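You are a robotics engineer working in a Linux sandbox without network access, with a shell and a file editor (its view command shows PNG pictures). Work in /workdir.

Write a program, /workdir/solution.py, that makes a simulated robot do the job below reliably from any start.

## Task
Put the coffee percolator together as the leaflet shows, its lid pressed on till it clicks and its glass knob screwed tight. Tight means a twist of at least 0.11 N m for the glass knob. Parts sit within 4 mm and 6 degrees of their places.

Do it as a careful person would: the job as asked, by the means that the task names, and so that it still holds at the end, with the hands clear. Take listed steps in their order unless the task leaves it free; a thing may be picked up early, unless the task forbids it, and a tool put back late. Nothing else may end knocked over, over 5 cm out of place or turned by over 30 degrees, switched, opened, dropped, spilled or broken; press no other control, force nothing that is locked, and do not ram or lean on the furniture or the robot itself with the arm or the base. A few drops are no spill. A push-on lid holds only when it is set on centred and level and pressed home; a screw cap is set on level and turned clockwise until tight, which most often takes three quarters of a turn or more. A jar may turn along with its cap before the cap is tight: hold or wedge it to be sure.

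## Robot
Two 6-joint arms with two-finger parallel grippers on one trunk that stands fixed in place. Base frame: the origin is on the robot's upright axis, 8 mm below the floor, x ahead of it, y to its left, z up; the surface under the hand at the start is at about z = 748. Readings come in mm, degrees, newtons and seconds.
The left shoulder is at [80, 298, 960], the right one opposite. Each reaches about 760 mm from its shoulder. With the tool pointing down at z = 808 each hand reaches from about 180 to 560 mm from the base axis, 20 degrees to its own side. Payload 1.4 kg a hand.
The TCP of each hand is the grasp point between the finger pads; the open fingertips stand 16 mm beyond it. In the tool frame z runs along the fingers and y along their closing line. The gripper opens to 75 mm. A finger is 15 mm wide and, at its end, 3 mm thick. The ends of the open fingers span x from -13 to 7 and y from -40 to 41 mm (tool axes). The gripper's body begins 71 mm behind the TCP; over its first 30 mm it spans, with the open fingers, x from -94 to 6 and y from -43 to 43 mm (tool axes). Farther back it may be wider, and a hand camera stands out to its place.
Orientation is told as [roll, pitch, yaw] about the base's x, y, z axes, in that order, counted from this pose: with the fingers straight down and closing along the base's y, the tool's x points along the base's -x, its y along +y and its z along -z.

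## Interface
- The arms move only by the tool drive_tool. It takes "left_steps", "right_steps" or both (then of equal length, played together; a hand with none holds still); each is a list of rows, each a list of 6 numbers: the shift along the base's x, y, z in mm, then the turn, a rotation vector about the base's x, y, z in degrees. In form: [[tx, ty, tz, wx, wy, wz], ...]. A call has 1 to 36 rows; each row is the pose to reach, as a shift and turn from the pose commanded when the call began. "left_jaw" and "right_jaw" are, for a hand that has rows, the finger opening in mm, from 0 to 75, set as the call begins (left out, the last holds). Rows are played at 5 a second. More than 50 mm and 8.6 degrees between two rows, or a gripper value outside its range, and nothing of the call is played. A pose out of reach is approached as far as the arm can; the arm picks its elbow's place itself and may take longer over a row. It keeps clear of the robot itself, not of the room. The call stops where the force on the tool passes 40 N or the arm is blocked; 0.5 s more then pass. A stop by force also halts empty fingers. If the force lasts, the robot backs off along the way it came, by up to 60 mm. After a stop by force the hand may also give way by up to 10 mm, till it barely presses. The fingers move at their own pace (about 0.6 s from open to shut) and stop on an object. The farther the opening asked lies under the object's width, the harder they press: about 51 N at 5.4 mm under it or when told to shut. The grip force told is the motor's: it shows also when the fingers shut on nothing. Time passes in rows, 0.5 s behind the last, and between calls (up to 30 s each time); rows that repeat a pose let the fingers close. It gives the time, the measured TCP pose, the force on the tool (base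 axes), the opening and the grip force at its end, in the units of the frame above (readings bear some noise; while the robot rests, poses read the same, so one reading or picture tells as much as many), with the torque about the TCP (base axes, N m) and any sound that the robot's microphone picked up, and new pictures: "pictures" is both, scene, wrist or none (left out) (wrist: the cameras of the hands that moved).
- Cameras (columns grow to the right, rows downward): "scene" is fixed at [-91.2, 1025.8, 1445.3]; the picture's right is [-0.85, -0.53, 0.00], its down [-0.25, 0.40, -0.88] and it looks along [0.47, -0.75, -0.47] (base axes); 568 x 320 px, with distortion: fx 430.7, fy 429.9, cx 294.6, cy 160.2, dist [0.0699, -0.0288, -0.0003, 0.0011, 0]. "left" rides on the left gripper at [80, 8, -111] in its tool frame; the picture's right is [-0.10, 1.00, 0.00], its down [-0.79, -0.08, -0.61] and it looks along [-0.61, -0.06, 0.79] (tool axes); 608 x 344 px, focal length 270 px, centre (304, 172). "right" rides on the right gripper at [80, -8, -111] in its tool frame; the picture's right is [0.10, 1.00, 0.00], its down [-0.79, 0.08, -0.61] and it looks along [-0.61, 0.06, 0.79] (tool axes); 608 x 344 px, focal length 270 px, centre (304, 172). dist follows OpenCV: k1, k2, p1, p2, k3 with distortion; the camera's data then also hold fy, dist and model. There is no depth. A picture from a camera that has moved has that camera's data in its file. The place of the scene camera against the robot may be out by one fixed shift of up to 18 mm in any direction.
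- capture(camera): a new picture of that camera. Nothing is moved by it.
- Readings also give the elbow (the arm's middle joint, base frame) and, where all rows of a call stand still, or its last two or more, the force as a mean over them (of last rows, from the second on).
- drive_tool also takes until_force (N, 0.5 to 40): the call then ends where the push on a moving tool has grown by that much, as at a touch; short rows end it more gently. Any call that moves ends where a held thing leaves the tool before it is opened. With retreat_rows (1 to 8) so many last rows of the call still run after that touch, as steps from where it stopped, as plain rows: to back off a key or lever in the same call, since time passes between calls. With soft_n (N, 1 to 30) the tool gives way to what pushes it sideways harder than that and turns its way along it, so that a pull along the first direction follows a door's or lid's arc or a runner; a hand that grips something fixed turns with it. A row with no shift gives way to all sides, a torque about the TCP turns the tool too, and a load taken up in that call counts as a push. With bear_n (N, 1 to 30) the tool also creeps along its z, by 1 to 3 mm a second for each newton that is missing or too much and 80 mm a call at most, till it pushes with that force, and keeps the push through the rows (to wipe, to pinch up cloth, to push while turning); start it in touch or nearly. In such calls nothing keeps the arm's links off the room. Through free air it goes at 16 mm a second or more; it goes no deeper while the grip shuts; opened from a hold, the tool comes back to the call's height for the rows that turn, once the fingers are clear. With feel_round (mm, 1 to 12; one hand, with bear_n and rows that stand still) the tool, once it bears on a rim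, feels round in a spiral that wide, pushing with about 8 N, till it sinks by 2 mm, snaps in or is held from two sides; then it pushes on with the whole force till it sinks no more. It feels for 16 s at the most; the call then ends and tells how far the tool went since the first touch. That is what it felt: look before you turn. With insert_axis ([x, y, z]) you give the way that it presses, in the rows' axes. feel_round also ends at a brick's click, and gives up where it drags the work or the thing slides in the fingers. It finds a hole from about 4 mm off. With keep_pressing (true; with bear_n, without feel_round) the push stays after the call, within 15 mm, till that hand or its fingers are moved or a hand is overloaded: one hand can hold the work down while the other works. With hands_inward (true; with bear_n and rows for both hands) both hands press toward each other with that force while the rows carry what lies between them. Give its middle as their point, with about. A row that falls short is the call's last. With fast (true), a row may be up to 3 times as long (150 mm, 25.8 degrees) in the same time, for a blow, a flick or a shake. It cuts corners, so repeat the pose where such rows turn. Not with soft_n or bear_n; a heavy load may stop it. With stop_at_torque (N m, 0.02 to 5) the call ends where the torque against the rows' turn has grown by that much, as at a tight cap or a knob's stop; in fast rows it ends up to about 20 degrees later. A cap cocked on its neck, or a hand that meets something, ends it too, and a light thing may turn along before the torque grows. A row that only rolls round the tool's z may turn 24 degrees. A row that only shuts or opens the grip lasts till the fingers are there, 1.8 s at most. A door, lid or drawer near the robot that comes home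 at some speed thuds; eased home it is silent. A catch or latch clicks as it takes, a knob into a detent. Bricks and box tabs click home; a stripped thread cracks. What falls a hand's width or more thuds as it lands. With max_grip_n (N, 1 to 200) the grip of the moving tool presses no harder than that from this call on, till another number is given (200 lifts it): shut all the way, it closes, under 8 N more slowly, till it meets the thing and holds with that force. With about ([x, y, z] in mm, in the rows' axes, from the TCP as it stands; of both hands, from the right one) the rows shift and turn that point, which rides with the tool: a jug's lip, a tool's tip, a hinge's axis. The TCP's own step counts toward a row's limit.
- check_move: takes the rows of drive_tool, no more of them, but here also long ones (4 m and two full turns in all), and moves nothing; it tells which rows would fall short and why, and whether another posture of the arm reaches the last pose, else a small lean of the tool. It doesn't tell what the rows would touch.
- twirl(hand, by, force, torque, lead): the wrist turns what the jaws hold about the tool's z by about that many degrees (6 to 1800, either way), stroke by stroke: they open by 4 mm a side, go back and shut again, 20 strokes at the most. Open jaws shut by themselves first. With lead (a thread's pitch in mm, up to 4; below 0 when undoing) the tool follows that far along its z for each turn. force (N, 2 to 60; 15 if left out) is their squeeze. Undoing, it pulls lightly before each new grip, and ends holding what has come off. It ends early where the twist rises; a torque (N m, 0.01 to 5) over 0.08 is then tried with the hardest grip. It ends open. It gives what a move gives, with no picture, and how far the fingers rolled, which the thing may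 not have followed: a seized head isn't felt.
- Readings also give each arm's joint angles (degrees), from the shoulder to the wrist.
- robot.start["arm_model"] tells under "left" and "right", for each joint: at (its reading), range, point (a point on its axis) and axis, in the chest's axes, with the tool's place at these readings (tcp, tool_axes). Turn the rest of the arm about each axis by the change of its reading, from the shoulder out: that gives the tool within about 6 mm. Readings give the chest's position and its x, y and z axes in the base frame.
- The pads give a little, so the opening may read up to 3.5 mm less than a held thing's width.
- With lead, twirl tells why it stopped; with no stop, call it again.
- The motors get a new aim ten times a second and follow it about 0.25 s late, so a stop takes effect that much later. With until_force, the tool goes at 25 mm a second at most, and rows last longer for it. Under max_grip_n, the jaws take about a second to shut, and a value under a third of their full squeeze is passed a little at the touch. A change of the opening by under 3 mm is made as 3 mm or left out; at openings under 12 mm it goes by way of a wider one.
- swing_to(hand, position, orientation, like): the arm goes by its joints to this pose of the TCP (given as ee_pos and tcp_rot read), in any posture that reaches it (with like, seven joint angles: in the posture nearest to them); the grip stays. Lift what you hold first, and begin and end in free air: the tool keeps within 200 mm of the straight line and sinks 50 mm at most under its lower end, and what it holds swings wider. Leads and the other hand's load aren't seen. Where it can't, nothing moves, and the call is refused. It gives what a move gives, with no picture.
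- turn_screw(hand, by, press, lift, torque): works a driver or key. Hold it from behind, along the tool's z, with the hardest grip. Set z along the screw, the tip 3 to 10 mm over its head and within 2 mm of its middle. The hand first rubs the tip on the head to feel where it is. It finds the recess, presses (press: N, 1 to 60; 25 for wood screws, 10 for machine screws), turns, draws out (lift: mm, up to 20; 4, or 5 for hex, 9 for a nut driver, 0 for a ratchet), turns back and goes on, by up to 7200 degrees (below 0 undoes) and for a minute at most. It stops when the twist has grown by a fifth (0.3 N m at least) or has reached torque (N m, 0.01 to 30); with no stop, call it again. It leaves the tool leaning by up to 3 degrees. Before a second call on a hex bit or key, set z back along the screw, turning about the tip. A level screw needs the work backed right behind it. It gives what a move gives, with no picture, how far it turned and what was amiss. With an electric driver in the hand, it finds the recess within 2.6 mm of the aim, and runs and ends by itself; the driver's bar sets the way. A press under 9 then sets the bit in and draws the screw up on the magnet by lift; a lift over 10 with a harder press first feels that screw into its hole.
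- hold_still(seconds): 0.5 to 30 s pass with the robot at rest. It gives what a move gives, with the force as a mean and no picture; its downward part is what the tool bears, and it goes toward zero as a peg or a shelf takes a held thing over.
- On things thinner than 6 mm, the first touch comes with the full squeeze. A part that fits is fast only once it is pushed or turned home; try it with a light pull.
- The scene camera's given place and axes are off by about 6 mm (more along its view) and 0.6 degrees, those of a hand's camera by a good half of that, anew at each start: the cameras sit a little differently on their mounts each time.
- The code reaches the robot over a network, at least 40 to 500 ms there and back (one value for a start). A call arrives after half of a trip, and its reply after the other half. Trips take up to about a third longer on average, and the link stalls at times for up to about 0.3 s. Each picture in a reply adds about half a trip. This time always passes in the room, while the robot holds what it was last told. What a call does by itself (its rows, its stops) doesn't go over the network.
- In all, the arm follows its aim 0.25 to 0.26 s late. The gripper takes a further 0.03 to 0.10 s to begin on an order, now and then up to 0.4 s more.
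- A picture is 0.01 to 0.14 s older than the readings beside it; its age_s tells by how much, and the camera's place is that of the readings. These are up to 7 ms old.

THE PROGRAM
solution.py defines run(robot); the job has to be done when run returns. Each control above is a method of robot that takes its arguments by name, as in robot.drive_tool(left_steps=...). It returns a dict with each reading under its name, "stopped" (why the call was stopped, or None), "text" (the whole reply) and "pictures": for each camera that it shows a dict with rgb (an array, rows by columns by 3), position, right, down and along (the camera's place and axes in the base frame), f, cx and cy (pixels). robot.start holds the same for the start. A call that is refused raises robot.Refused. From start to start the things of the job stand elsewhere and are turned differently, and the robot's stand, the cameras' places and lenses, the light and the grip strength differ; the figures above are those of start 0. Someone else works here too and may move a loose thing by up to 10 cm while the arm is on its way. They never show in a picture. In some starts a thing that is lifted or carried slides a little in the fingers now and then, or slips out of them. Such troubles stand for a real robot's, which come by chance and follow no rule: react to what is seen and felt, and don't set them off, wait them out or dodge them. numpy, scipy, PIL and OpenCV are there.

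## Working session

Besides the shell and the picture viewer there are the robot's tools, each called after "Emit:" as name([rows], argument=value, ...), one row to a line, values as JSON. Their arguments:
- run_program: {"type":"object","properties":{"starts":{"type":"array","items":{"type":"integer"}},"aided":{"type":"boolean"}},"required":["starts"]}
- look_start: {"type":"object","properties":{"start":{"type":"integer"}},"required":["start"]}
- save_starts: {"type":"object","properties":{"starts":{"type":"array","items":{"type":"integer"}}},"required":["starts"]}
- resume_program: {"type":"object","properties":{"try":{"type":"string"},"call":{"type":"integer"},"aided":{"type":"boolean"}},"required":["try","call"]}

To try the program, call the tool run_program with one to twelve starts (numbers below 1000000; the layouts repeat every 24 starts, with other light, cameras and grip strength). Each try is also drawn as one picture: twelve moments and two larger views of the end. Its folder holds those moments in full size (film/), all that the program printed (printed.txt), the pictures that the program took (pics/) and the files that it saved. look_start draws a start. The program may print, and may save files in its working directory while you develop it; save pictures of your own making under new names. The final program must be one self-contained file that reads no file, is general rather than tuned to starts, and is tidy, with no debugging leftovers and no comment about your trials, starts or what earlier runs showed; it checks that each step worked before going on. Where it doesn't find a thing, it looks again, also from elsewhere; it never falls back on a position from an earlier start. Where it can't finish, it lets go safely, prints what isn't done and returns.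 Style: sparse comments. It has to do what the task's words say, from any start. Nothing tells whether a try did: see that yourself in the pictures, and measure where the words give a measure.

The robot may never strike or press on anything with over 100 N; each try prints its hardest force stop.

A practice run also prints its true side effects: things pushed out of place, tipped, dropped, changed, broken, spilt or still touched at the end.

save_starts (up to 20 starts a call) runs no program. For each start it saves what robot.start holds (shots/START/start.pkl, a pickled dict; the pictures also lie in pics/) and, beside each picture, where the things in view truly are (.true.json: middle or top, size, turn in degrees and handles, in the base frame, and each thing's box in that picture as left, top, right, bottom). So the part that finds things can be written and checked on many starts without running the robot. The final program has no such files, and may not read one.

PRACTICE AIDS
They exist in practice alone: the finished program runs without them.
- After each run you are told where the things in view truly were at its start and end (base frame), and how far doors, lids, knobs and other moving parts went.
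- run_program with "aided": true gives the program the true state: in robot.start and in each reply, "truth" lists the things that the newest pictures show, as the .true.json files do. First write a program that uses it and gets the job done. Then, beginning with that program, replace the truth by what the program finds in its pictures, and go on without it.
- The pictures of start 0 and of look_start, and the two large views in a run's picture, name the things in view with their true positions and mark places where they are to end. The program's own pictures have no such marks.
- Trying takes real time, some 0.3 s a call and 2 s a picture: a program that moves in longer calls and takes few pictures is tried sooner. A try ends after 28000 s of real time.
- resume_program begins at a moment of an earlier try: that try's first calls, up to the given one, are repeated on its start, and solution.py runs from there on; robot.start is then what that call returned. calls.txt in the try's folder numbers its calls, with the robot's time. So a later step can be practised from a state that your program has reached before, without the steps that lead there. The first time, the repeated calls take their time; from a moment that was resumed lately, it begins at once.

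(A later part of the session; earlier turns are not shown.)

View /workdir/runs/051_start481/film.png

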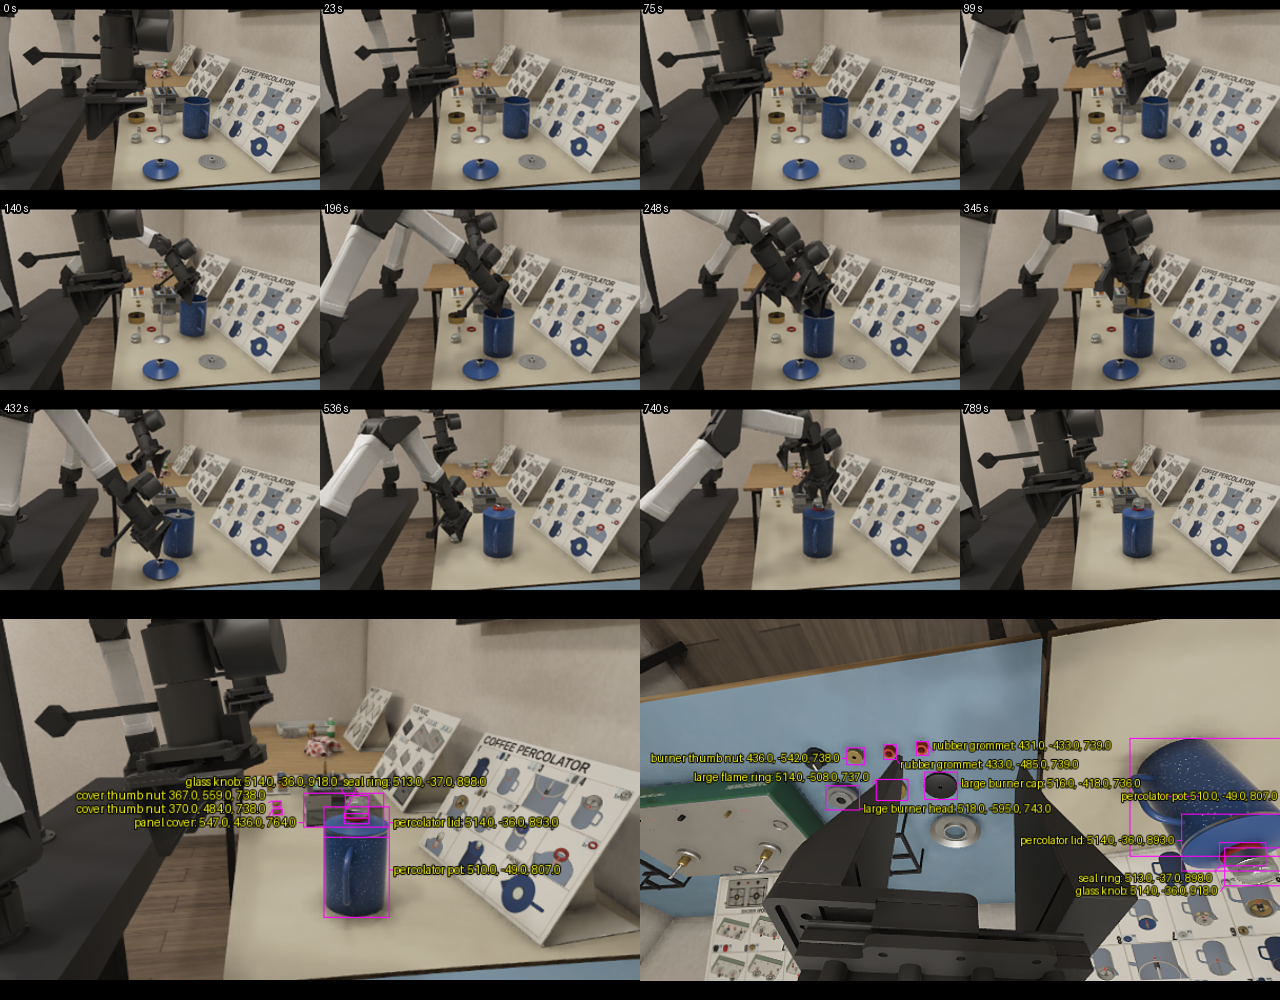

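```bash
cd /workdir && sed -n 520,1080p solution.py
```

```text
                scatter = norm(levers * used * (TAP_SCATTER + 0.2 * abs(turn)))
                plans.append((scatter + norm(left) ** 2 + 30 * max(left.max() - 0.75, 0), turn))
            turn = min(plans, key=first)[1]
            turn *= min(1, 1.8 / abs(turn).max())
            way, floors = np.sign(turn), ((turn > 0).astype(int), JOINTS)
            self.play([q + way * self.tap_floor[floors] * self.loading(q) + turn / TAP_GAIN, q + turn])
            went = (self.q - q) * way
            self.tap_floor[floors] += abs(way) * np.where(went < 0.06, 0.25, (abs(turn) - went).clip(-0.3, 0.3))
            self.tap_floor = np.minimum(self.tap_floor, TAP_FLOOR + 1.3)

    def grip(self, opening, force=200):
        self.rest()
        self.play([solve_joints(self.side, self.aim)[0]] * 3, opening, max_grip_n=force)


# ---------------------------------------------------------------- seeing

def ramp(x, low, high):
    return np.clip((x - low) / (high - low), 0, 1)


@dataclass(eq=False)
class Station:
    """Where a picture was taken from: joint readings, a correction of the tool's pose, and how large that may be."""
    arm: Limb
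    q: np.ndarray
    fix: np.ndarray = field(default_factory=lambda: np.zeros(6))
    slack: tuple = (0.5, 0.5, 0.5, 0.1, 0.1, 0.1)

    def frames(self):
        return chain(self.arm.side, self.q, self.arm.errors)

    def camera(self):
        return self.frames()[6] @ motion(self.fix) @ self.arm.mount


class View:
    """A hand camera's picture."""

    def __init__(self, reply, arm, other):
        picture = reply["pictures"][arm.name]
        self.rgb, self.f = picture["rgb"], picture["f"]
        self.centre = np.array([picture["cx"], picture["cy"]]) - 0.5
        self.arm, self.opening = arm, reply[arm.name + "_opening"]
        self.station = Station(arm, solve_joints(arm.side, camera_pose(picture) @ inv(arm.told_mount))[0])
        self.other = Station(other, other.read_joints(reply))
        self.other_opening = reply[other.name + "_opening"]
        self.backdrop = None
        rgb = self.rgb.astype("f4")
        grey = rgb.mean(2, keepdims=True)
        self.image = cv2.GaussianBlur(2 * rgb - grey, (0, 0), 0.5)
        self.light = cv2.GaussianBlur(grey, (0, 0), 3) + 20
        self.update()

    def update(self):
        self.X = self.station.camera()
        beside = inv(self.X) @ self.other.frames()[6]
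        self.clear = self.uncovered([apply(inv(self.arm.mount), piece) for piece in hand_pieces(self.opening)[:-1]], 3)
        self.clear &= self.uncovered([apply(beside, piece) for piece in hand_pieces(self.other_opening) + list(CAMERA_PIECES)], 1)
        self.clear = np.pad(self.clear[4:-4, 4:-4], 4)

    def uncovered(self, pieces, margin):
        covered = np.zeros(self.rgb.shape[:2], "u1")
        for piece in pieces:
            if piece[:, 2].min() > 5:
                cv2.fillConvexPoly(covered, cv2.convexHull(self.project(piece).round().astype("i4")), 1)
        return cv2.dilate(covered, np.ones((2 * margin + 1,) * 2, "u1")) == 0

    @property
    def tool(self):
        return self.X @ inv(self.arm.mount)

    def shift(self, by):
        """Takes the picture to have been made that far from where the readings say, and only roughly there."""
        self.station.fix[:3] += by @ self.tool[:3, :3]
        self.station.slack = (5, 5, 5, 0.3, 0.3, 0.3)
        self.update()

    def project(self, points):
        return self.centre + self.f * points[..., :2] / np.maximum(points[..., 2:], 1)

    def pixels(self, points):
        return self.project(apply(inv(self.X), points))

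    def index(self, uv):
        rows, columns = self.clear.shape
        return np.clip(uv[..., 1] + 0.5, 0, rows - 1).astype(int), np.clip(uv[..., 0] + 0.5, 0, columns - 1).astype(int)

    def without(self, things):
        """The clear pixels that none of these things covers."""
        hulls = [apply(inv(self.X) @ thing.X, thing.shape.hull).reshape(-1, 18, 3) for thing in things]
        return self.clear & self.uncovered([pair for rings in hulls for pair in np.hstack([rings[:-1], rings[1:]])], 2)

    def tint(self):
        """Warmth, greenness and brightness."""
        r, g, b = np.log(cv2.GaussianBlur(self.rgb.astype("f4"), (0, 0), 0.9) + 6).transpose(2, 0, 1)
        return np.dstack([r - b, g - (r + b) / 2, (r + g + b) / 3])

    @cached_property
    def layers(self):
        """Edge strength in eight directions, then how well each of the parts' colours fits."""
        smooth = cv2.GaussianBlur(self.image, (0, 0), 0.6)
        gx, gy = (cv2.Sobel(smooth, -1, *order, scale=1 / 8) / self.light[..., None] for order in ((1, 0), (0, 1)))
        xx, yy, xy = (cv2.GaussianBlur(p.mean(2), (0, 0), 0.7) for p in (gx * gx, gy * gy, gx * gy))
        total = xx + yy + 0.014 ** 2
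        edges = [np.maximum(((xx - yy) * np.cos(a) + 2 * xy * np.sin(a)) / total, 0) ** 2 for a in np.arange(8) * np.pi / 4]
        edges = [e - cv2.blur(e, (21, 21)) for e in edges]
        return (np.array(edges + self.colours()) * 127).astype("i1")

    def colours(self):
        warm, green, bright = cv2.split(self.tint() - self.arm.table_tint)
        rough = np.sqrt(cv2.GaussianBlur((bright - cv2.GaussianBlur(bright, (0, 0), 3)) ** 2, (0, 0), 1.5))
        blue = ramp(-warm, 0.2, 0.4) * ramp(-green, 0.03, 0.06)
        gold = ramp(warm, 0.15, 0.3) * ramp(green, 0.01, 0.05)
        red = ramp(warm, 0.1, 0.3) * ramp(-green, 0.06, 0.14)
        grey = ramp(-warm, 0.03, 0.08) * ramp(warm, -0.32, -0.24) * ramp(bright, -1.3, -0.9)
        wire = ramp(-abs(warm + 0.05), -0.2, -0.12) * ramp(rough, 0.02, 0.06) * ramp(bright, -1.1, -0.7)
        table = ramp(-abs(warm - 0.01), -0.075, -0.045) * ramp(-abs(green), -0.03, -0.018) * ramp(bright, -0.7, -0.5)
        return [blue, gold, red, grey, wire, table * ramp(-rough, -0.08, -0.04)]

    def on_plane(self, height):
        """Where each pixel's ray meets a level plane."""
        rows, columns = self.clear.shape
        uv = grid(np.arange(rows), np.arange(columns))[:, ::-1]
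        rays = np.c_[(uv - self.centre) / self.f, np.ones(len(uv))] @ self.X[:3, :3].T
        reach = (height - self.X[2, 3]) / np.minimum(rays[:, 2:], -1e-3)
        return (self.X[:3, 3] + rays * reach).reshape(rows, columns, 3)

    def match(self, Z, points, tangents, sigma, contrast=0.04):
        """Ties model edges, placed by Z in the camera's frame, to the nearest edges of the picture."""
        x = apply(Z, points)
        uv = self.project(x)
        along = unit(self.project(apply(Z, points + 0.1 * tangents)) - uv)
        normal = along[:, ::-1] * (1, -1)
        offsets = span(round(12 * sigma) / 4 + 0.75, 0.25)
        lines = uv[:, None] + normal[:, None] * offsets[:, None]
        values = sum(cv2.remap(self.image, (lines + along[:, None] * k).astype("f4"), None, cv2.INTER_LINEAR,
                               borderMode=cv2.BORDER_REPLICATE) for k in (-1.5, -0.5, 0.5, 1.5)) / 4
        slope = norm(values[:, 4:] - values[:, :-4], axis=2) / 3 ** 0.5 / self.light[self.index(uv)][:, None]
        before, middle, after, offsets = slope[:, :-2], slope[:, 1:-1], slope[:, 2:], offsets[3:-3]
        merit = (middle > before) * (middle >= after) * middle ** 2 / (middle ** 2 + contrast ** 2)
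        merit *= np.exp(-0.5 * (offsets / sigma) ** 2)
        best = np.arange(len(uv)), merit.argmax(1)
        bend = np.minimum(before[best] - 2 * middle[best] + after[best], -1e-6)
        gap = offsets[best[1]] + np.clip(0.125 * (before[best] - after[best]) / bend, -0.2, 0.2)
        pull = np.c_[normal, -(normal * x[:, :2]).sum(1) / x[:, 2]] * (self.f / x[:, 2:]) @ Z[:3, :3]
        J = np.c_[pull, np.cross(points, pull) * RAD]
        weight = merit[best] / (1 + merit[best].sum() / 30) / max(sigma, 0.8) ** 2
        return Sighting(self.station, Z, J.T @ (J * weight[:, None]), J.T @ (weight * gap), merit[best].mean(), len(uv))

    def shows(self, thing, points, others):
        Z = inv(self.X) @ thing.X
        x = apply(Z, points)
        seen = self.clear[self.index(self.project(x))] & (x[:, 2] > 20)
        for other in others:
            if other is not thing and seen.any():
                seen[seen] = ~other.shape.hides(apply(inv(other.X) @ thing.X, points[seen]), (inv(other.X) @ self.X)[:3, 3])
        return seen

    def outline(self, thing, others):
        eye = (inv(thing.X) @ self.X)[:3, 3]
        points, tangents = thing.shape.edges(eye, 2.5 * norm(eye - thing.shape.height * UP) / self.f)
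        seen = self.shows(thing, points, others)
        return points[seen], tangents[seen], seen.mean()

    def sight(self, thing, sigma, others=()):
        points, tangents, share = self.outline(thing, others)
        if len(points) < 8:
            return None
        sighting = self.match(inv(self.X) @ thing.X, points, tangents, min(sigma, 1) if thing.shape is SPRING else sigma)
        sighting.thing, sighting.share = thing, share
        ray = points.mean(0) - inv(sighting.Z)[:3, 3]
        sighting.loosen(np.r_[ray, 0, 0, 0] * thing.shape.rough / norm(points.std(0)))
        return sighting

    def rater(self, thing, others):
        """A function that rates changes of the thing's pose by the edges and colour in the picture."""
        Z = inv(self.X) @ thing.X
        if self.backdrop:
            return self.change_rater(Z)
        points, tangents, _ = self.outline(thing, others)
        points, tangents = (a[::1 + len(points) // 160] for a in (points, tangents))
        slant = bearing(self.project(apply(Z, points + 0.1 * tangents)) - self.project(apply(Z, points)))
        skin = thing.shape.skin
        skin = skin[self.shows(thing, skin, others) & ~thing.shape.hides(skin, inv(Z)[:3, 3])]
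        layer = np.r_[np.round(slant / 22.5 + 4).astype(int) % 8, np.full(len(skin), thing.shape.colour)]
        weights = np.r_[np.full(len(points), 1 / (len(points) + 20)), np.full(len(skin), 0.15 / (len(skin) + 5))]
        coils = [self.coil_rater(Z)] if thing.shape is SPRING and norm(Z[:3, 3]) < 220 else []

        def rate(changes):
            rows, columns = self.landing(np.vstack([points, skin]), Z @ changes)
            score = (self.layers[layer, rows, columns] * self.clear[rows, columns]) @ weights / 127
            return np.mean([score, *(1.5 * coil(changes) for coil in coils)], 0)
        return rate

    def coil_rater(self, Z):
        """Any coil could pass for the spring's end, so this rates how well stripes fill its length and no more."""
        middle = SPRING.height / 2 * UP
        u, v = unit(self.project(apply(Z, middle)) - self.project(Z[:3, 3]))
        grey = cv2.GaussianBlur(np.log(self.rgb.mean(2) + 15), (0, 0), 0.8)
        bend = sum(w * cv2.Sobel(grey, -1, 2 - k, k, scale=1 / 4) for k, w in enumerate((u * u, 2 * u * v, v * v)))
        stripes = 0.6 - 1 / (1 + (cv2.GaussianBlur(abs(bend), (0, 0), 1) / 0.03) ** 2)
        ray = unit(middle - inv(Z)[:3, 3])
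        across = unit(np.cross(ray, UP))
        half = 9.5 * norm(ray[:2]) + 6.3 * abs(ray[2])
        spots = grid(span(4.5, 1.5), span(half + 4, 1))
        weights = np.where(abs(spots[:, 1]) < half + 0.5, 1, -0.5) / (14 * half)
        return lambda changes: stripes[self.landing(middle + spots @ [across, np.cross(across, ray)], Z @ changes)] @ weights

    def change_rater(self, Z):
        """From afar the spring has no clear edges, so this rates how well it covers what is new against the backdrop."""
        gain = np.median((self.rgb + 1.0) / (self.backdrop.rgb + 1.0))
        change = cv2.GaussianBlur(np.log((self.rgb + 25.0) / (gain * self.backdrop.rgb + 25)), (0, 0), 0.6)
        new = (2 * ramp(norm(change, axis=2), 0.1, 0.3) - 1) * self.clear
        spots = grid(span(7, 1), np.arange(-1.5, 20)) @ [unit(np.cross(inv(Z)[:3, 3], UP)), UP]
        return lambda changes: new[self.landing(spots, Z @ changes)].mean(1)

    def landing(self, points, poses):
        """The pixels of the points, for each of many poses in the camera's frame."""
        points = np.c_[points, np.ones(len(points))].astype("f4")
        return self.index(self.project(points @ poses[:, :3].transpose(0, 2, 1).astype("f4")))

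    def votes(self, shape, places, clear):
        """For an upright shape at each place: sums and counts of its edges, its colour and table around it."""
        sums = np.zeros((2, 3, len(places)))
        into = inv(self.X).astype("f4")
        middle = apply(into, places + shape.height / 2 * UP)
        margin = self.f * shape.radius / np.maximum(middle[:, 2:], 1)
        in_picture = (abs(self.project(middle) - self.centre) < self.centre + margin).all(1)
        near = in_picture & (middle[:, 2] > 50) & (norm(middle, axis=1) < 620)
        eye = self.X[:3, 3] - places
        bins = (norm(eye[:, :2], axis=1) // 30) * 100 + np.clip(eye[:, 2] // 30, 0, 99)
        for key in np.unique(bins[near]):
            chosen = np.flatnonzero(near & (bins == key))
            points, tangents, skin, around = shape.pattern(key // 100 * 30 + 15, key % 100 * 30 + 15)
            facing = bearing(eye[chosen])
            axes = np.stack([direction(facing), direction(facing + 90), np.tile(UP, (len(chosen), 1))], 1) @ into[:3, :3].T
            origin = apply(into, places[chosen])[:, None]
            uv = self.project(origin + points @ axes)
            slant = bearing(self.project(origin + (points + 0.1 * tangents) @ axes) - uv)
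            groups = ((uv, np.round(slant / 22.5 + 4).astype(int) % 8), (self.project(origin + skin @ axes), shape.colour),
                      (self.project(origin + around @ axes), TABLE))
            for k, (spots, layer) in enumerate(groups):
                rows, columns = self.index(spots)
                seen = clear[rows, columns] / max(rows.shape[1], 1)
                sums[:, k, chosen] = (self.layers[layer, rows, columns] * seen).sum(1) / 127, seen.sum(1)
        return sums * np.minimum(330 / norm(middle, axis=1), 1) ** 2


@dataclass(eq=False)
class Sighting:
    """The normal equations of a thing's pose in one picture, about the pose Z."""
    station: Station
    Z: np.ndarray
    H: np.ndarray
    b: np.ndarray
    quality: float
    count: int
    thing: Thing = None
    share: float = 1.0
    misfit: float = 0.0

    def loosen(self, error):
        """Allows for an error of the pose of about this size and direction."""
        pull = self.H @ error
        self.H, self.b = self.H - np.outer(pull, pull) / (1 + pull @ error), self.b - pull * (self.b @ error) / (1 + pull @ error)


def adjust(sightings, table, arms=(), slack=1.0, doubt=np.inf):
    """One least-squares step for the things, the stations and the given arms. Returns the table's height."""
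    things, stations = (list(dict.fromkeys(getattr(s, key) for s in sightings)) for key in ("thing", "station"))
    slots, size = {}, 1
    for block in things + stations + list(arms):
        width = 42 if block in arms else 6
        slots[block], size = np.arange(size, size + width), size + width
    H, b = np.zeros((size, size)), np.zeros(size)

    def add(where, J, weight, pull):
        H[np.ix_(where, where)] += J.T @ weight @ J
        b[where] += J.T @ pull

    H[0, 0] = 1e-3 if arms else 1e9
    for thing in things:
        if thing.on_table:
            thing.expected[2, 3] = table
        weight = inv(thing.spread @ thing.spread.T)
        J = np.c_[np.eye(6), [0, 0, -thing.on_table, 0, 0, 0]]
        add(np.r_[slots[thing], 0], J, weight, weight @ twist(inv(thing.X) @ thing.expected))
    for station in stations:
        weight = np.diag((np.array(station.slack) * slack) ** -2)
        add(slots[station], np.eye(6), weight, -weight @ station.fix)
    for arm in arms:
        add(slots[arm], np.eye(42), LINK_ERROR_WEIGHTS, -LINK_ERROR_WEIGHTS @ arm.errors)
    frames = {station: station.frames() for station in stations}
    for s in sightings:
        station, links = s.station, frames[s.station]
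        error = twist(inv(links[6] @ motion(station.fix) @ station.arm.mount @ s.Z) @ s.thing.X)
        pull = s.b - s.H @ error
        s.misfit = pull @ np.linalg.solve(s.H + 1e-3 * np.eye(6), pull) + norm(station.fix / station.slack / slack) ** 2
        where, J = [slots[s.thing], slots[station]], [np.eye(6), -carry(links[6], s.thing.X)]
        if station.arm in arms:
            where.append(slots[station.arm])
            J += [-carry(link, s.thing.X) for link in links]
        trust = 1 / (1 + s.misfit / doubt)
        add(np.concatenate(where), np.hstack(J), s.H * trust, pull * trust)
    step = np.linalg.solve(H, b)
    for thing in things:
        thing.X = thing.X @ motion(step[slots[thing]])
    for station in stations:
        station.fix = station.fix + step[slots[station]]
    for arm in arms:
        arm.errors = arm.errors + step[slots[arm]]
    return table + step[0]


def fit(views, things, table, others=(), sigmas=(2, 1.5, 1, 0.8, 0.8), slack=1.0):
    """Draws the things onto their edges in the views."""
    sightings = []
    for sigma in sigmas:
        sightings = [s for view in views for thing in things if (s := view.sight(thing, sigma, [*things, *others]))]
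        adjust(sightings, table, slack=slack)
        for view in views:
            view.X = view.station.camera()
    return sightings


def seek(views, thing, others=()):
    """Moves the thing to its best pose within its slack, by sampling ever closer round the best ones."""
    raters = [view.rater(thing, others) for view in views]
    random = np.random.default_rng(0)
    steps = random.normal(size=(3000, 6)) * random.uniform(0.2, 1.4, (3000, 1))
    for spread in (0.3, 0.15, 0.08, 0):
        steps[:, 5] = 0
        moves = steps * thing.slack
        changes = np.tile(np.eye(4), (len(steps), 1, 1))
        changes[:, :3, :3] = Rotation.from_rotvec(moves[:, 3:], degrees=True).as_matrix()
        changes[:, :3, 3] = moves[:, :3] + thing.pivot * (UP - changes[:, :3, 2])
        scores = np.mean([rate(changes) for rate in raters], 0) - 0.008 * (steps ** 2).sum(1)
        best = steps[np.argsort(-scores)[:50]]
        steps = np.vstack([best, np.repeat(best, 24, 0) + spread * random.normal(size=(1200, 6)) * random.random((1200, 6))])
    thing.X = thing.X @ changes[scores.argmax()]
    return scores.max()


def quality(sightings, thing):
    own = [s for s in sightings if s.thing is thing]
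    return sum(s.quality * s.count for s in own) / (sum(s.count for s in own) + 3)


def fit_mount(views):
    """Finds where a camera truly sits on its hand, from the outline of the fingers."""
    arm = views[0].arm
    given = inv(arm.mount)
    Z = given
    ends = list(zip(FINGER_EDGE[:-1], FINGER_EDGE[1:], (10, 8, 8, 6, 8, 1, 3, 8, 10, 14, 14)))
    points = np.vstack([a + (np.arange(n)[:, None] + 0.5) / n * (b - a) for a, b, n in ends])
    tangents = np.vstack([np.tile(unit(b - a), (n, 1)) for a, b, n in ends])
    J = carry(np.eye(4), arm.mount)
    weight = J.T @ np.diag(np.array([3, 3, 3, 0.3, 0.3, 0.3]) ** -2.0) @ J
    for sigma in (10, 8, 6, 4, 3, 2, 2, 1.5, 1, 1, 0.8):
        found = [view.match(Z, (points + (0, view.opening / 2, 0)) * flip, tangents * flip, sigma, 0.2)
                 for view in views for flip in ((1, 1, 1), (1, -1, 1))]
        pull = sum(s.b for s in found) + weight @ twist(inv(Z) @ given)
        Z = Z @ motion(np.linalg.solve(sum(s.H for s in found) + weight, pull))
    arm.mount = inv(Z)


def fit_table_tint(views, table):
    """The commonest warm tint in the middle of the work area is the table's."""
    samples = []
    for view in views:
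        inside = (abs(view.on_plane(table)[..., :2] - (480, 20)) < (190, 240)).all(2)
        samples.append(view.tint()[inside & view.clear])
    samples = np.vstack(samples)
    samples = samples[(samples[:, 0] > -0.05) & (samples[:, 2] > np.percentile(samples[:, 2], 90) - 0.5)]
    tint = np.median(samples, 0)
    for width in (0.1, 0.05, 0.03):
        tint = np.median(samples[abs(samples[:, 0] - tint[0]) < width], 0)
    views[0].arm.table_tint = tint


def likeness(views, shape, places, others=()):
    """How well an upright shape at each of the places fits the views, from 0 to about 1."""
    sums, counts = sum(view.votes(shape, places, view.without(others)) for view in views)
    edges, colour, around = np.maximum(sums, 0) / (counts + 0.15)
    return 2 * edges * (0.05 + 0.95 * colour) * (0.3 + 0.7 * around)


def likely_places(views, shape, places):
    """Those places at which at least one view, and a fair share of all, shows the shape's colour."""
    hits, seen = np.zeros((2, len(places)))
    for view in views:
        at = view.index(view.pixels(places + shape.skin.mean(0)))
        size = int(shape.radius * 1.3) | 1
        hits += view.clear[at] & (cv2.blur(view.layers[shape.colour].astype("u1"), (size, size))[at] > 15)
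        seen += view.clear[at]
    return places[hits > 0.3 * seen]


def peaks(places, scores, count, apart):
    found = []
    scores = scores.copy()
    while len(found) < count and len(scores) and scores.max() > 0:
        found.append(places[scores.argmax()])
        scores[norm(places - found[-1], axis=1) < apart] = 0
    return found


# ---------------------------------------------------------------- the table and what is on it

AREA_LOW, AREA_HIGH = np.array([140, -620]), np.array([940, 620])
CELL = 5
HANDLE = np.array([(70, 0, 119), (85, 0, 119), (100, 0, 105), (100, 0, 90), (100, 0, 75), (100, 0, 60), (85, 0, 42), (70, 0, 42)])
SPOUT = np.array([(-62, 0, 130), (-68, 0, 136), (-60, 5, 136), (-60, -5, 136)])
POSTS = {POT: [(0, 60, 152), (75, 13, 128), (97, 13, 128), (-66, 17, 143)], STEM: [(0, 34, 10), (0, 12, 160)],
         LID: [(0, 57, 15), (0, 35, 22), (0, 13, 39)], PLATE: [(0, 46, 3), (0, 11, 15)]}
IMPOSSIBLE = 1000


class Scene:
    def __init__(self, arms):
        self.arms = arms
        self.table = 742.0
        self.things = {}
        self.sightings = []
        self.handle = 0.0
        self.crown_top = POT_HEIGHT
        self.bare = np.zeros((AREA_HIGH - AREA_LOW) // CELL, bool)
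        self.room = np.zeros(self.bare.shape)

    def others(self, shape):
        return [thing for thing in self.things.values() if thing.shape is not shape]

    def places(self, step):
        return grid(*(np.arange(low, high, step) for low, high in zip(AREA_LOW, AREA_HIGH)), [self.table])

    def refine(self, doubts=(20, 20)):
        for doubt in doubts:
            self.table = adjust(self.sightings, self.table, self.arms, doubt=doubt)

    def spot_alone(self, view, shape):
        """Finds a coloured part in a single view whose place is only roughly known."""
        places = likely_places([view], shape, self.places(5))
        for place in peaks(places, likeness([view], shape, places), 1, 0):
            ray = place + shape.height / 2 * UP - view.X[:3, 3]
            places = place + grid(span(12, 2), span(12, 2), span(0.12, 0.03)) @ np.array([(1, 0, 0), (0, 1, 0), ray])
            scores = likeness([view], shape, places)
            thing = Thing(shape, pose(places[scores.argmax()]), (30, 30, 20, 3, 3, 1), False)
            found = fit([view], [thing], self.table, sigmas=(4, 3, 2, 2, 1.5, 1, 0.8), slack=0.01)
            if scores.max() > 0.2 and quality(found, thing) > 0.5 and found[0].share > 0.6:
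                return found
        return []

    def calibrate(self, views):
        """Finds the arms' errors from the coloured parts, seen from several places."""
        self.sightings = []
        for shape in (POT, LID, FILTER, RING):
            found = [s for view in views for s in self.spot_alone(view, shape)]
            groups = [[s for s in found if norm(s.thing.foot - lead.thing.foot) < 50] for lead in found]
            group = max(groups, key=len, default=[])
            if len(group) > 1:
                thing = Thing(shape, pose(np.mean([s.thing.foot for s in group], 0)))
                for s in group:
                    s.thing = thing
                self.sightings += group
        self.refine((1e5, 1e3, 100, 20, 20))
        for view in views:
            view.update()

    def search(self, views, shape, places):
        """The best match of a shape standing at one of the places: its score, the thing and its sightings."""
        others = self.others(shape)
        for other in others:
            if other.on_table:
                places = places[norm((places - other.foot)[:, :2], axis=1) > shape.radius + other.shape.radius - 8]
        places = likely_places(views, shape, places)
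        best = (0, None)
        for place in peaks(places, likeness(views, shape, places, others), 3, 15):
            close = place + grid(span(3, 1), span(3, 1), [0])
            scores = likeness(views, shape, close, others)
            if scores.max() > best[0]:
                best = scores.max(), close[scores.argmax()]
        if best[1] is None:
            return 0, None, []
        thing = Thing(shape, pose(best[1]))
        return best[0], thing, fit(views, [thing], self.table, others, (2, 1.5, 1, 0.8), slack=1.0)

    def find(self, views, shape):
        """Looks for a part all over the table, and notes where it is."""
        score, thing, found = self.search(views, shape, self.places(3))
        if score <= (0.1 if shape is SPRING else 0.22):
            return None
        self.things[shape] = thing
        return found

    def learn(self, sightings, views):
        self.sightings += [s for s in sightings if s.quality > 0.5 and s.thing.shape not in (SPRING, KNOB)]
        self.refine()
        for view in views:
            view.update()

    def find_handle(self, views):
        angles = np.arange(0, 360, 3)
        pot = self.things[POT]
        spots = np.array([apply(pose(pot.foot, (0, 0, angle)), np.vstack([HANDLE, SPOUT])) for angle in angles])
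        scores = np.zeros(len(angles))
        for view in views:
            at = view.index(view.pixels(spots))
            blue = view.layers[BLUE][at] / 127 - view.layers[TABLE][at] / 127 - 0.3
            scores += (blue * view.without(self.things.values())[at]).sum(1)
        self.handle = angles[scores.argmax()]

    def map_table(self, views):
        """Notes where bare table was seen or a part stands, and how far each place is from anything else."""
        places = self.places(CELL)
        bare = self.bare.ravel()
        for view in views:
            at = view.index(view.pixels(places))
            steep = unit(view.X[:3, 3] - places)[:, 2] > 0.5
            bare |= view.clear[at] & steep & (view.layers[TABLE][at] > 80)
        for thing in self.things.values():
            bare |= norm((places - thing.foot)[:, :2], axis=1) < thing.shape.radius + 9
        closed = cv2.morphologyEx(self.bare.astype("u1"), cv2.MORPH_CLOSE, np.ones((3, 3), "u1"))
        self.room = cv2.distanceTransform(np.pad(closed, 1), cv2.DIST_L2, 5)[1:-1, 1:-1] * CELL

    def room_at(self, points):
        cells = np.clip(np.round((points[..., :2] - AREA_LOW) / CELL).astype(int), 0, np.array(self.room.shape) - 1)
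        return self.room[cells[..., 0], cells[..., 1]]

    def posts_of(self, shape, foot, turn=0):
        """A part as upright cylinders: x, y, radius and top."""
        own = POSTS.get(shape, [(0, shape.radius, shape.height + 2)]) + [(0, 25, self.crown_top)] * (shape is POT)
        return np.array([(*(foot + away * direction(self.handle + turn))[:2], r, self.table + z) for away, r, z in own])

    def posts(self, but=()):
        posts = [self.posts_of(shape, thing.foot) for shape, thing in self.things.items() if shape not in but]
        return np.vstack([(0, 0, 90, 1500), *posts])

    def strangeness(self, points):
        """A cost for points that are low over places which are not bare."""
        return 4 * np.sqrt(((points[:, 2] < self.table + 55) & (self.room_at(points) == 0)).sum())


def gap_to(points, posts):
    aside = np.hypot(points[:, :1] - posts[:, 0], points[:, 1:2] - posts[:, 1]) - posts[:, 2]
    return np.maximum(aside, points[:, 2:] - posts[:, 3]).min()


def nearness(gap):
    return max(14 - gap, 0) ** 2 / 2 + IMPOSSIBLE * (gap < 3)


# ---------------------------------------------------------------- planning

FINGERTIP = np.array([6.8, 0, 15.5])
BACK = pose((0, 0, -55))
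PITCHES = np.r_[15:45:3, 45:54:1.5, 54:60:0.75, 60:80:3]
STEM_TIP, TUBE_TOP, NECK_TOP = 161.0, 129.0, 180.0
RELAY_COST = 45
ARMS_APART = 55
```

```bash
cd /workdir && sed -n 1080,1560p solution.py
```

```text
@dataclass
class Handling:
    """How a part is gripped: across its middle, or by a wall at some radius.

    Meets, let_go and sits are heights of its foot above the pot's.
    """
    grips: tuple
    width: float
    force: float
    steepest: float
    meets: float
    let_go: float
    sits: float
    wall: float = 0


HANDLING = {
    POT: Handling((128, 133, 138), 16, 200, 0, 0, 0, 0, wall=54),
    STEM: Handling((128,), 12, 40, 54, 150, 4, 4),
    SPRING: Handling((9, 12), 15, 15, 50, STEM_TIP, 122, 70),
    BASKET: Handling((18, 26), 15, 40, 50, STEM_TIP, 118, 90),
    FILTER: Handling((13, 22), 22, 30, 45, STEM_TIP, 108, 93),
    PLATE: Handling((5, 7), 22, 40, 50, STEM_TIP, 137, 130),
    LID: Handling((22, 27), 26, 40, 36, 150, 142, 142),
    RING: Handling((4,), 6, 15, 36, NECK_TOP, 176, 162, wall=17.2),
    KNOB: Handling((3.5, 8), 41, 25, 36, NECK_TOP, 178, 170.1),
}


def filled(pieces):
    points = np.vstack([(piece[:, None] * s + piece * (1 - s)).reshape(-1, 3) for piece in pieces for s in (0.17, 0.33, 0.5)])
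    return thinned(np.vstack([*pieces, points]))


def thinned(points):
    return points[np.unique(np.round(points / 14), axis=0, return_index=True)[1]]


@lru_cache
def hand_points(opening):
    return filled([*hand_pieces(opening), *CAMERA_PIECES, grid((-80, -8), (-36, 36), (-275, -200))])


def forearm_points(arm, X):
    elbow, wrist = (frame[:3, 3] for frame in chain(arm.side, solve_joints(arm.side, X)[0])[2:4])
    aside = 30 * direction(bearing(wrist - elbow) + 90)
    return np.vstack([np.linspace(elbow, wrist, 10) - 35 * UP + side * aside for side in (-1, 0, 1)])


def strain(arm, X):
    """A cost for poses near or past the arm's limits."""
    errors = arm.errors.reshape(7, 6)
    q = solve_joints(arm.side, shifted(X, -errors[0, :3]))[0] - (errors[:6, 3:] * JOINT_AXES).sum(1)
    stretch = solve_joints(arm.side, X)[1] - np.clip(direction(q[..., 0]) @ errors[0, :3], -8, 3)
    camera = (X @ arm.mount)[..., :3, 3] - errors[0, :3]
    past = np.max([np.maximum(JOINT_LOW - q, q - JOINT_HIGH).max(-1) * 4, stretch - FULL_STRETCH, 200 - stretch,
                   np.minimum(TRUNK_FRONT - camera[..., 0], TRUNK_TOP - camera[..., 2])], 0)
    return np.maximum(past + 24, 0) ** 2 / 40 + IMPOSSIBLE * (past > 0)


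def grasp_pose(place, heading, pitch):
    X = tool_pose((0, 0, 0), heading, pitch)
    return shifted(X, place - apply(X, FINGERTIP) - 1.5 * ramp(pitch, 50, 27) * direction(heading))


def within_reach(arm, X, pivot=FINGERTIP, most=3, spare=0):
    """Leans the tool a little about the pivot if the elbow would otherwise not have this many degrees to spare."""
    leaning = (X @ pose(pivot, (0, -lean, 0)) @ pose(-pivot) for lean in np.arange(0, most + 0.1, 0.5))
    return next((Y for Y in leaning if (q := arm.joints_for(Y)) is not None and q[2] > JOINT_LOW[2] + spare), X)


def stages(poses):
    return [between(A, B, s) for A, B in zip(poses, poses[1:]) for s in np.linspace(0, 1, 2 + int(distance(A, B) / 25))[1:]]


def sweep(points, *poses):
    return np.vstack([apply(X, points) for X in stages(poses)])


def space_taken(arm, points, *poses):
    return thinned(np.vstack([part for X in (poses[0], *stages(poses)) for part in (apply(X, points), forearm_points(arm, X))]))


def way_up(arm, X, points, posts, level):
    """The cost and end of the best straight way from X to where the hand and its load are above this level."""
    rise = level - apply(X, points)[:, 2].min()
    if rise <= 0:
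        return 0, X
    inward = bearing(arm.root - X[:3, 3])
    options = []
    for back, aside in [(0, 0), *product((25, 60, 100, 160), (0, -50, 50))]:
        end = shifted(X, rise * UP + back * direction(inward + aside))
        cost = 3 * strain(arm, end) + back / 50
        if cost < IMPOSSIBLE:
            cost += nearness(gap_to(sweep(points, X, end), posts))
        options.append((cost, end))
        if cost < 4:
            break
    return min(options, key=first)


def route(scene, arm, start, goal, points, heights=(), but=()):
    """The cost and poses of a way that leads over everything, or at one of the given heights if that is clear."""
    posts = scene.posts(but)
    options = []
    for level in (*np.add(scene.table, heights), max(posts[1:, 3].max(initial=0), scene.table + 160) + 30):
        (up, A), (down, B) = (way_up(arm, X, points, posts, level) for X in (start, goal))
        across = sweep(points, A, B)
        cost = up + down + nearness(gap_to(across, posts) - 4) + scene.strangeness(across) + (level - scene.table) / 30
        options.append((cost, [X for X in (A, B) if X is not start and X is not goal] + [goal]))
    return min(options, key=first)


def work_costs(arm, shape, pot_foot):
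    """For each pitch, the cost of putting the part into a pot that stands there."""
    handling = HANDLING[shape]
    X = pose(pot_foot + handling.grips[0] * UP, (0, 0, bearing(pot_foot - arm.root))) @ UPRIGHT_GRASPS
    costs = sum(strain(arm, shifted(X, height * UP)) for height in (handling.let_go, max(handling.meets, STEM_TIP) + 32))
    return costs + IMPOSSIBLE * (PITCHES > handling.steepest)


UPRIGHT_GRASPS = np.array([grasp_pose(np.zeros(3), 0, pitch) for pitch in PITCHES])


@dataclass(eq=False)
class Grasp:
    arm: Arm
    X: np.ndarray
    pitch: int
    height: float
    cost: float
    points: np.ndarray
    pull: np.ndarray = None
    upright: np.ndarray = None


@lru_cache
def approach_points(shape):
    return thinned(np.vstack([hand_points(HANDLING[shape].width + 22) - (0, 0, back) for back in (0, 22, 44, 66)]))


def grasp_at(scene, shape, arm, X, pitch, height, cost):
    points = np.vstack([apply(X, approach_points(shape)), forearm_points(arm, X)])
    ground = apply(X, np.vstack([CAMERA_PIECES[0], HAND_PIECES[0]]))[:, 2].min() - scene.table
    cost += max(10 - ground, 0) ** 2 / 4 + IMPOSSIBLE * (ground < 1) + scene.strangeness(points)
    return Grasp(arm, X, pitch, height, cost, points[points[:, 2] < max(scene.table + 230, X[2, 3])])


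def fallen_grasps(scene, spring):
    """A hand that leans back can stand the spring up by leaning forward. Any other only brings it nearer."""
    options = []
    for arm, end, aside, pitch in product(scene.arms, (0, 180), (0, -25, 25), (-26, -20, -14, 25, 38, 48)):
        height = 2 + max(-pitch, 0) / 6
        X = grasp_pose(np.r_[spring.middle[:2], scene.table + height], bearing(spring.X[:3, 2]) + end + aside, pitch)
        cost = 2 * max(strain(arm, X), strain(arm, X @ BACK)) + abs(aside) / 3 + (pitch + 26 if pitch < 0 else 3 * RELAY_COST)
        options.append(grasp_at(scene, SPRING, arm, X, 0, height, cost))
        options[-1].upright = inv(grasp_pose(10 * UP, 0, 52) if pitch < 0 else grasp_pose(height * UP, 0, pitch))
    return sorted(options, key=lambda grasp: grasp.cost)


def hooks(scene, foot):
    """Rolled on its side the hand reaches farther, and a corner of the shut fingers can pull the plate by its hole."""
    options = []
    for arm, aside, roll, pitch in product(scene.arms, span(24, 12), (-80, -60, 60, 80), range(44, 72, 2)):
        heading = bearing(foot - arm.root)
        X = tool_pose((0, 0, 0), heading + aside, pitch) @ pose(turn=roll * UP)
        X = shifted(X, foot + (PLATE.height + 2) * UP + 3 * direction(heading) - apply(X, FINGERTIP))
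        options.append(grasp_at(scene, PLATE, arm, X, -1, 0, 2 * strain(arm, X) + 2 * pitch + abs(aside) / 3))
        options[-1].pull = -55 * direction(heading)
        options[-1].points = np.vstack([options[-1].points, options[-1].points + options[-1].pull])
    return options


def grasps(scene, shape, foot):
    """All ways to get at a part that stands there, cheapest first."""
    handling = HANDLING[shape]
    options = []
    for arm, aside, height, side in product(scene.arms, span(60, 12), handling.grips, {-handling.wall, handling.wall}):
        heading = bearing(foot - arm.root) + aside
        poses = pose(foot + height * UP + side * direction(heading + 90), (0, 0, heading)) @ UPRIGHT_GRASPS
        costs = (abs(PITCHES - (40 if shape in (POT, STEM) else 24)) / 6) ** 1.5 + (aside / 25) ** 2
        costs += 2 * np.maximum(strain(arm, poses), strain(arm, poses @ BACK))
        costs += 3 * (height - handling.grips[0]) + max(-arm.side * foot[1], 0) / 30
        if shape is POT:
            wall_spanned = (POT_HEIGHT - height) * np.tan(PITCHES * RAD)
            costs += IMPOSSIBLE * ((wall_spanned > 33) | (abs(np.cos((heading - scene.handle) * RAD)) < 0.55))
        options += [grasp_at(scene, shape, arm, poses[k], k, height, costs[k]) for k in np.flatnonzero(costs < IMPOSSIBLE)]
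    if shape is PLATE and all(grasp.cost > 2 * RELAY_COST for grasp in options):
        options = hooks(scene, foot)
    return sorted((grasp for grasp in options if grasp.cost < IMPOSSIBLE), key=lambda grasp: grasp.cost)


def best_grasp(options, shape, posts, pot_foot=None):
    """The cheapest grasp among the posts, and its cost. Given the pot's place, it must also serve to put the part in."""
    best, work = (IMPOSSIBLE, None), {}
    for grasp in options:
        cost = grasp.cost
        if cost >= best[0]:
            break
        if pot_foot is not None:
            if grasp.arm not in work:
                work[grasp.arm] = work_costs(grasp.arm, shape, pot_foot)
            cost += work[grasp.arm][grasp.pitch]
        if cost < best[0]:
            best = min(best, (cost + nearness(gap_to(grasp.points, posts)), grasp), key=first)
    return best


class Outlook:
    """Rates how hard the rest of the job would be with one thing standing elsewhere."""

    def __init__(self, scene, moved):
        self.scene, self.moved = scene, moved
        self.parts = [shape for shape in PARTS if shape in scene.things or shape is moved]
        self.options, self.posts = {}, {}
        for i, shape in enumerate(self.parts):
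            self.posts[shape] = scene.posts([moved, *self.parts[:i + 1]])
            if shape is not moved:
                options = grasps(scene, shape, scene.things[shape].foot)
                for grasp in options:
                    grasp.cost += min(nearness(gap_to(grasp.points, self.posts[shape])), 2 * RELAY_COST)
                self.options[shape] = sorted(options, key=lambda grasp: grasp.cost)

    def reach_cost(self, places):
        near, far = np.sort([norm((places - arm.root)[..., :2], axis=-1) for arm in self.scene.arms], 0)
        cost = np.maximum(abs(near - 420) - 50, 0) ** 2 / 300
        return cost + np.maximum(far - 540, 0) ** 2 / (600 if self.moved is POT else 6000)

    def cost(self, foot, turn=0):
        own = self.scene.posts_of(self.moved, foot, turn)
        pot_foot = foot if self.moved is POT else self.scene.things[POT].foot
        total = self.reach_cost(foot)
        for shape in self.parts:
            if shape is self.moved:
                return total + best_grasp(grasps(self.scene, shape, foot), shape, self.posts[shape], pot_foot)[0]
            effort = best_grasp(self.options[shape], shape, own, pot_foot)[0]
            if effort > RELAY_COST:
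                effort = min(effort, RELAY_COST + best_grasp(self.options[shape], shape, own)[0], 300)
            total += effort
        return total

    def free_places(self, arm, count):
        places, posts = self.scene.places(10), self.scene.posts([self.moved])
        places = places[norm((places - arm.root)[:, :2], axis=1) < 670]
        gap = (norm(places[:, None, :2] - posts[:, :2], axis=2) - posts[:, 2]).min(1) - self.moved.radius
        room = self.scene.room_at(places) - self.moved.radius
        costs = self.reach_cost(places) + np.maximum(70 - gap, 0) ** 2 / 100 + np.maximum(45 - room, 0) ** 2 / 60
        return peaks(places, (gap > 14) * (room > 8) / (1 + costs), count, 25 if self.moved is POT else 50)


def stand_for(outlook, start, hold):
    """The best place to set down a held thing: its cost, the poses that lead to just above it, and the turn."""
    scene, shape, arm, Z = outlook.scene, hold.shape, hold.arm, hold.Z
    held = start @ Z
    body = np.vstack([shape.hull, apply(pose(turn=(0, 0, scene.handle - bearing(held[:3, 0]))), np.vstack([HANDLE, SPOUT]))])
    points = np.vstack([hand_points(HANDLING[shape].width + 22), apply(Z, body if shape is POT else shape.hull)])
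    posts, options = scene.posts([shape]), []
    for foot in outlook.free_places(arm, 40 if shape is POT else 12):
        later = None
        for aside in (0, -20, 20, -40, 40):
            heading = bearing(foot - arm.root) + aside
            X, turn = pose(foot + 14 * UP, (0, 0, heading)) @ inv(Z), heading - bearing(held[:3, 0])
            near = np.vstack([apply(shifted(X, -14 * UP), points), apply(X @ BACK, hand_points(50))])
            cost = strain(arm, X) + nearness(gap_to(near, posts)) + scene.strangeness(near) + abs(aside) / 20
            if cost < IMPOSSIBLE:
                later = outlook.cost(foot, turn) if later is None or shape is POT else later
                options.append((cost + later + norm(foot - held[:3, 3]) / 60, X, turn))
    best = (3 * IMPOSSIBLE, None, 0)
    for cost, X, turn in sorted(options, key=first)[:40]:
        if cost < best[0]:
            way, poses = route(scene, arm, start, X, points, (14, 60), [shape])
            best = min(best, (cost + way, poses, turn), key=first)
    return best


def looking_at(arm, target, heading, pitch, away):
    X = tool_pose((0, 0, 0), heading, pitch)
    return shifted(X, target - apply(X @ arm.mount, away * unit(np.array([0, -0.12, 1]))))


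def hands_gap(points, others):
    return cKDTree(others).query(points, distance_upper_bound=200)[0].min()


def lookout(scene, arm, target, busy, heading_of_other, best_pitch):
    """A pose from which this arm sees the target well and from the side, clear of the other arm's points."""
    points, posts = hand_points(75), scene.posts()
    options = []
    for aside, pitch, away in product(span(45, 15), (20, 30, 40), (250, 280, 320, 370, 430)):
        heading = bearing(target - arm.root) + aside
        X = looking_at(arm, target, heading, pitch, away)
        cost = strain(arm, X) + away / 20 + abs(pitch - best_pitch) / 3 + abs(aside) / 20
        cost += 20 * np.cos((heading - heading_of_other) * RAD) ** 2
        if cost < min(options, key=first, default=[IMPOSSIBLE])[0]:
            cost += nearness(gap_to(apply(X, points), posts) - 12)
            cost += nearness(hands_gap(space_taken(arm, points, X), busy) - ARMS_APART + 10)
        options.append((cost, X))
    return min(options, key=first)[1]


# ---------------------------------------------------------------- handling things on the table

SURVEY = ((-35, 250, 1005, 5, 0), (-38, 400, 1005, 15, 0), (-5, 400, 1005, 15, 0), (-20, 440, 990, 20, -20))
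SEARCH_ORDER = (POT, LID, FILTER, RING, BASKET, PLATE, STEM, KNOB, SPRING)
POT_WEIGHT = 4.5
SAG = 2 * UP


def homes(arm):
    return [tool_pose(arm.root + 220 * direction(angle * arm.side) + 1000 * UP, angle * arm.side, 8) for angle in (12, 42, 72)]


def loosely(X, shape):
    """A part where the lowered hand expects to see it."""
    slack = (2.3, 3, 3, 10, 0.3, 1) if tilt(X) > 45 else (3, 3, 2.3, 0.3, 0.3, 1)
    return Thing(shape, shifted(X, SAG), slack, False, shape.height / 2)


class Hold:
    """A part between the shut fingers. Z is its pose in the tool frame."""

    def __init__(self, arm, thing, tool, height):
        self.arm, self.shape, self.height, self.taken_at = arm, thing.shape, height, arm.tool
        seen = inv(tool) @ thing.X
        x, y, z = apply(seen, height * UP)
        aside = np.sign(y) * HANDLING[self.shape].wall
        self.Z = pose((x, aside, z), (0, np.arctan2(seen[0, 2], seen[2, 2]) / RAD, 0)) @ pose(-height * UP)
        self.as_taken = self.Z
        self.backdrop = None

    @property
    def foot(self):
        return self.Z[:3, 3]

    @property
    def support(self):
        return (self.foot, POT_WEIGHT * UP) if self.shape is POT else None

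    @property
    def firm(self):
        return 2 < self.arm.opening < HANDLING[self.shape].width + 3

    @property
    def rising(self):
        """How the shoulder alone moves the part, for each mm of height."""
        lever = self.arm.levers(self.arm.q, self.foot)[:3, 1]
        return lever / lever[2]

    def guess(self, Z, shift, slide, turn):
        return Thing(self.shape, self.arm.tool @ Z, (shift, 0.6, slide, 0.6, turn, 1), False, self.height + 4)

    def tool_for(self, foot, turn=0, lean=0):
        return pose(foot, (0, 0, bearing(foot - self.arm.root) + turn)) @ pose(turn=(0, -lean, 0)) @ inv(self.Z)


class Worker:
    def __init__(self, robot):
        self.body = Body(robot)
        self.arms = [Arm(name, self.body) for name in ("left", "right")]
        self.scene = Scene(self.arms)
        self.hold = None

    def other(self, arm):
        return self.arms[arm is self.arms[0]]

    def look(self, arm):
        view = View(self.body.call("capture", camera=arm.name), arm, self.other(arm))
        return view

    def bulk(self, arm, jaw=None):
        points = hand_points(round(max(arm.opening, jaw or 0)))
        if self.hold and self.hold.arm is arm:
            points = np.vstack([points, apply(self.hold.Z, self.hold.shape.hull)])
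        return points

    def make_room(self, arm, poses, jaw=None):
        other, needed = self.other(arm), space_taken(arm, self.bulk(arm, jaw), arm.tool, *poses)
        gaps = [hands_gap(space_taken(other, self.bulk(other), X), needed) for X in (other.tool, *homes(other))]
        if gaps[0] < ARMS_APART:
            self.park(other, np.minimum(gaps[1:], ARMS_APART + 10).argmax())

    def at_pot(self, X):
        return POT in self.scene.things and norm((X[:3, 3] - self.scene.things[POT].foot)[:2]) < 40

    def leave_pot(self, arm):
        if self.at_pot(arm.tool):
            rise = self.scene.table + self.scene.crown_top + 16 - apply(arm.tool, self.bulk(arm))[:, 2].min()
            goals = [shifted(arm.tool, by * UP) for by in np.arange(rise, 0, -8)]
            if goals := [goal for goal in goals if arm.joints_for(goal) is not None]:
                arm.move(goals[0], step=12, free=False)

    def travel(self, arm, goal, jaw=None, then=(), right_of_way=True):
        if distance(arm.tool, goal) > 12:
            self.leave_pot(arm)
            poses = route(self.scene, arm, arm.tool, goal, self.bulk(arm, jaw))[1]
            if right_of_way:
                self.make_room(arm, [*poses, *then], jaw)
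            arm.move(*poses, jaw=jaw)

    def park(self, arm, aside=0):
        self.travel(arm, homes(arm)[aside], right_of_way=False)

    def far_hand_last(self):
        return sorted(self.arms, key=lambda arm: -arm.side * arm.tool[1, 3])

    def survey(self, wanted, swing=0):
        """Looks over the table with both hands, finds the wanted things and, from them, the arms' errors."""
        scene, views = self.scene, []
        for arm in self.far_hand_last():
            self.park(arm)
        for arm in self.arms:
            arm.move(tool_pose((290, 300 * arm.side, 1000), 0, 4), jaw=75)
            own = [self.look(arm)]
            for angle, away, height, pitch, aside in SURVEY:
                place = arm.root + away * direction((angle + swing) * arm.side) + height * UP
                arm.move(tool_pose(place, (angle + swing + aside) * arm.side, pitch), jaw=0)
                own.append(self.look(arm))
            arm.move(homes(arm)[0], jaw=40)
            own.append(self.look(arm))
            if not scene.sightings:
                fit_mount(own)
                for view in own:
                    view.update()
                fit_table_tint(own, scene.table)
            views += own
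        fresh = not scene.sightings
        for _ in range(2 * fresh):
            scene.calibrate(views)
        known, scene.things = scene.things, {}
        for shape in SEARCH_ORDER:
            if shape in wanted and (found := scene.find(views, shape)):
                scene.sightings = [s for s in scene.sightings if not (fresh and s.thing.shape is shape)]
                scene.learn(found, views)
        scene.things = {**known, **scene.things}
        if POT not in scene.things:
            raise Setback("the pot was not found")
        scene.find_handle(views)
        scene.map_table(views)
        if not fresh and scene.things.get(SPRING) is not known.get(SPRING):
            self.inspect_spring()

    def inspect_spring(self):
        """Looks at the spring closely from two sides, to tell whether it stands or lies."""
        scene, spring, views = self.scene, self.scene.things[SPRING], []
        options = grasps(scene, SPRING, spring.foot)
        while len(views) < 2 and (grasp := best_grasp(options, SPRING, scene.posts([SPRING]))[1]):
            self.travel(grasp.arm, grasp.X @ BACK, 50)
            views.append(self.look(grasp.arm))
            options = [other for other in options if abs(other.X[:3, 1] @ grasp.X[:3, 1]) < 0.8]
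        on_side = pose((-SPRING.height / 2, 0, SPRING.radius), (0, 90, 0))
        guesses = []
        for X in (spring.X, *(pose(spring.foot, angle * UP) @ on_side for angle in range(0, 180, 30))):
            things = [loosely(X, SPRING) for _ in views]
            guesses.append((sum(seek([view], thing, scene.others(SPRING)) for view, thing in zip(views, things)), things))
        seen = max(guesses, key=first)[1]
        if seen and seen[0].fallen:
            scene.things[SPRING] = Thing(SPRING, shifted(seen[0].X, (scene.table + SPRING.radius - seen[0].middle[2]) * UP))

    def close_in(self, shape, grasp, jaw):
        """Brings the fingers to a part on the table by sight. Returns the part and the tool's pose as seen."""
        scene, arm, noted = self.scene, grasp.arm, self.scene.things[shape]
        self.travel(arm, grasp.X @ BACK, jaw, then=[grasp.X])
        thing, earlier = loosely(noted.X, shape), []
        for step in range(5):
            views = [*earlier, self.look(arm)]
            found = fit(views, [thing], scene.table, scene.others(shape), slack=0.7) if earlier else []
            if quality(found[-1:], thing) < 0.45:
                views = views[-1:]
                thing, earlier = (loosely(noted.X, shape), []) if shape is SPRING else (replace(thing), views)
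                seek(views, thing, scene.others(shape))
                found = fit(views, [thing], scene.table, scene.others(shape), slack=0.7)
            goal = within_reach(arm, shifted(grasp.X, thing.middle - noted.middle) @ inv(motion(views[-1].station.fix)))
            error = apply(goal, FINGERTIP) - apply(arm.tool, FINGERTIP)
            if quality(found[-1:], thing) < 0.45:
                scene.things.pop(shape)
                raise Setback(f"the {shape.name} is not where it was")
            if abs(error).max() < 1.5 or step == 4:
                return thing, views[-1].tool
            if step == 0:
```

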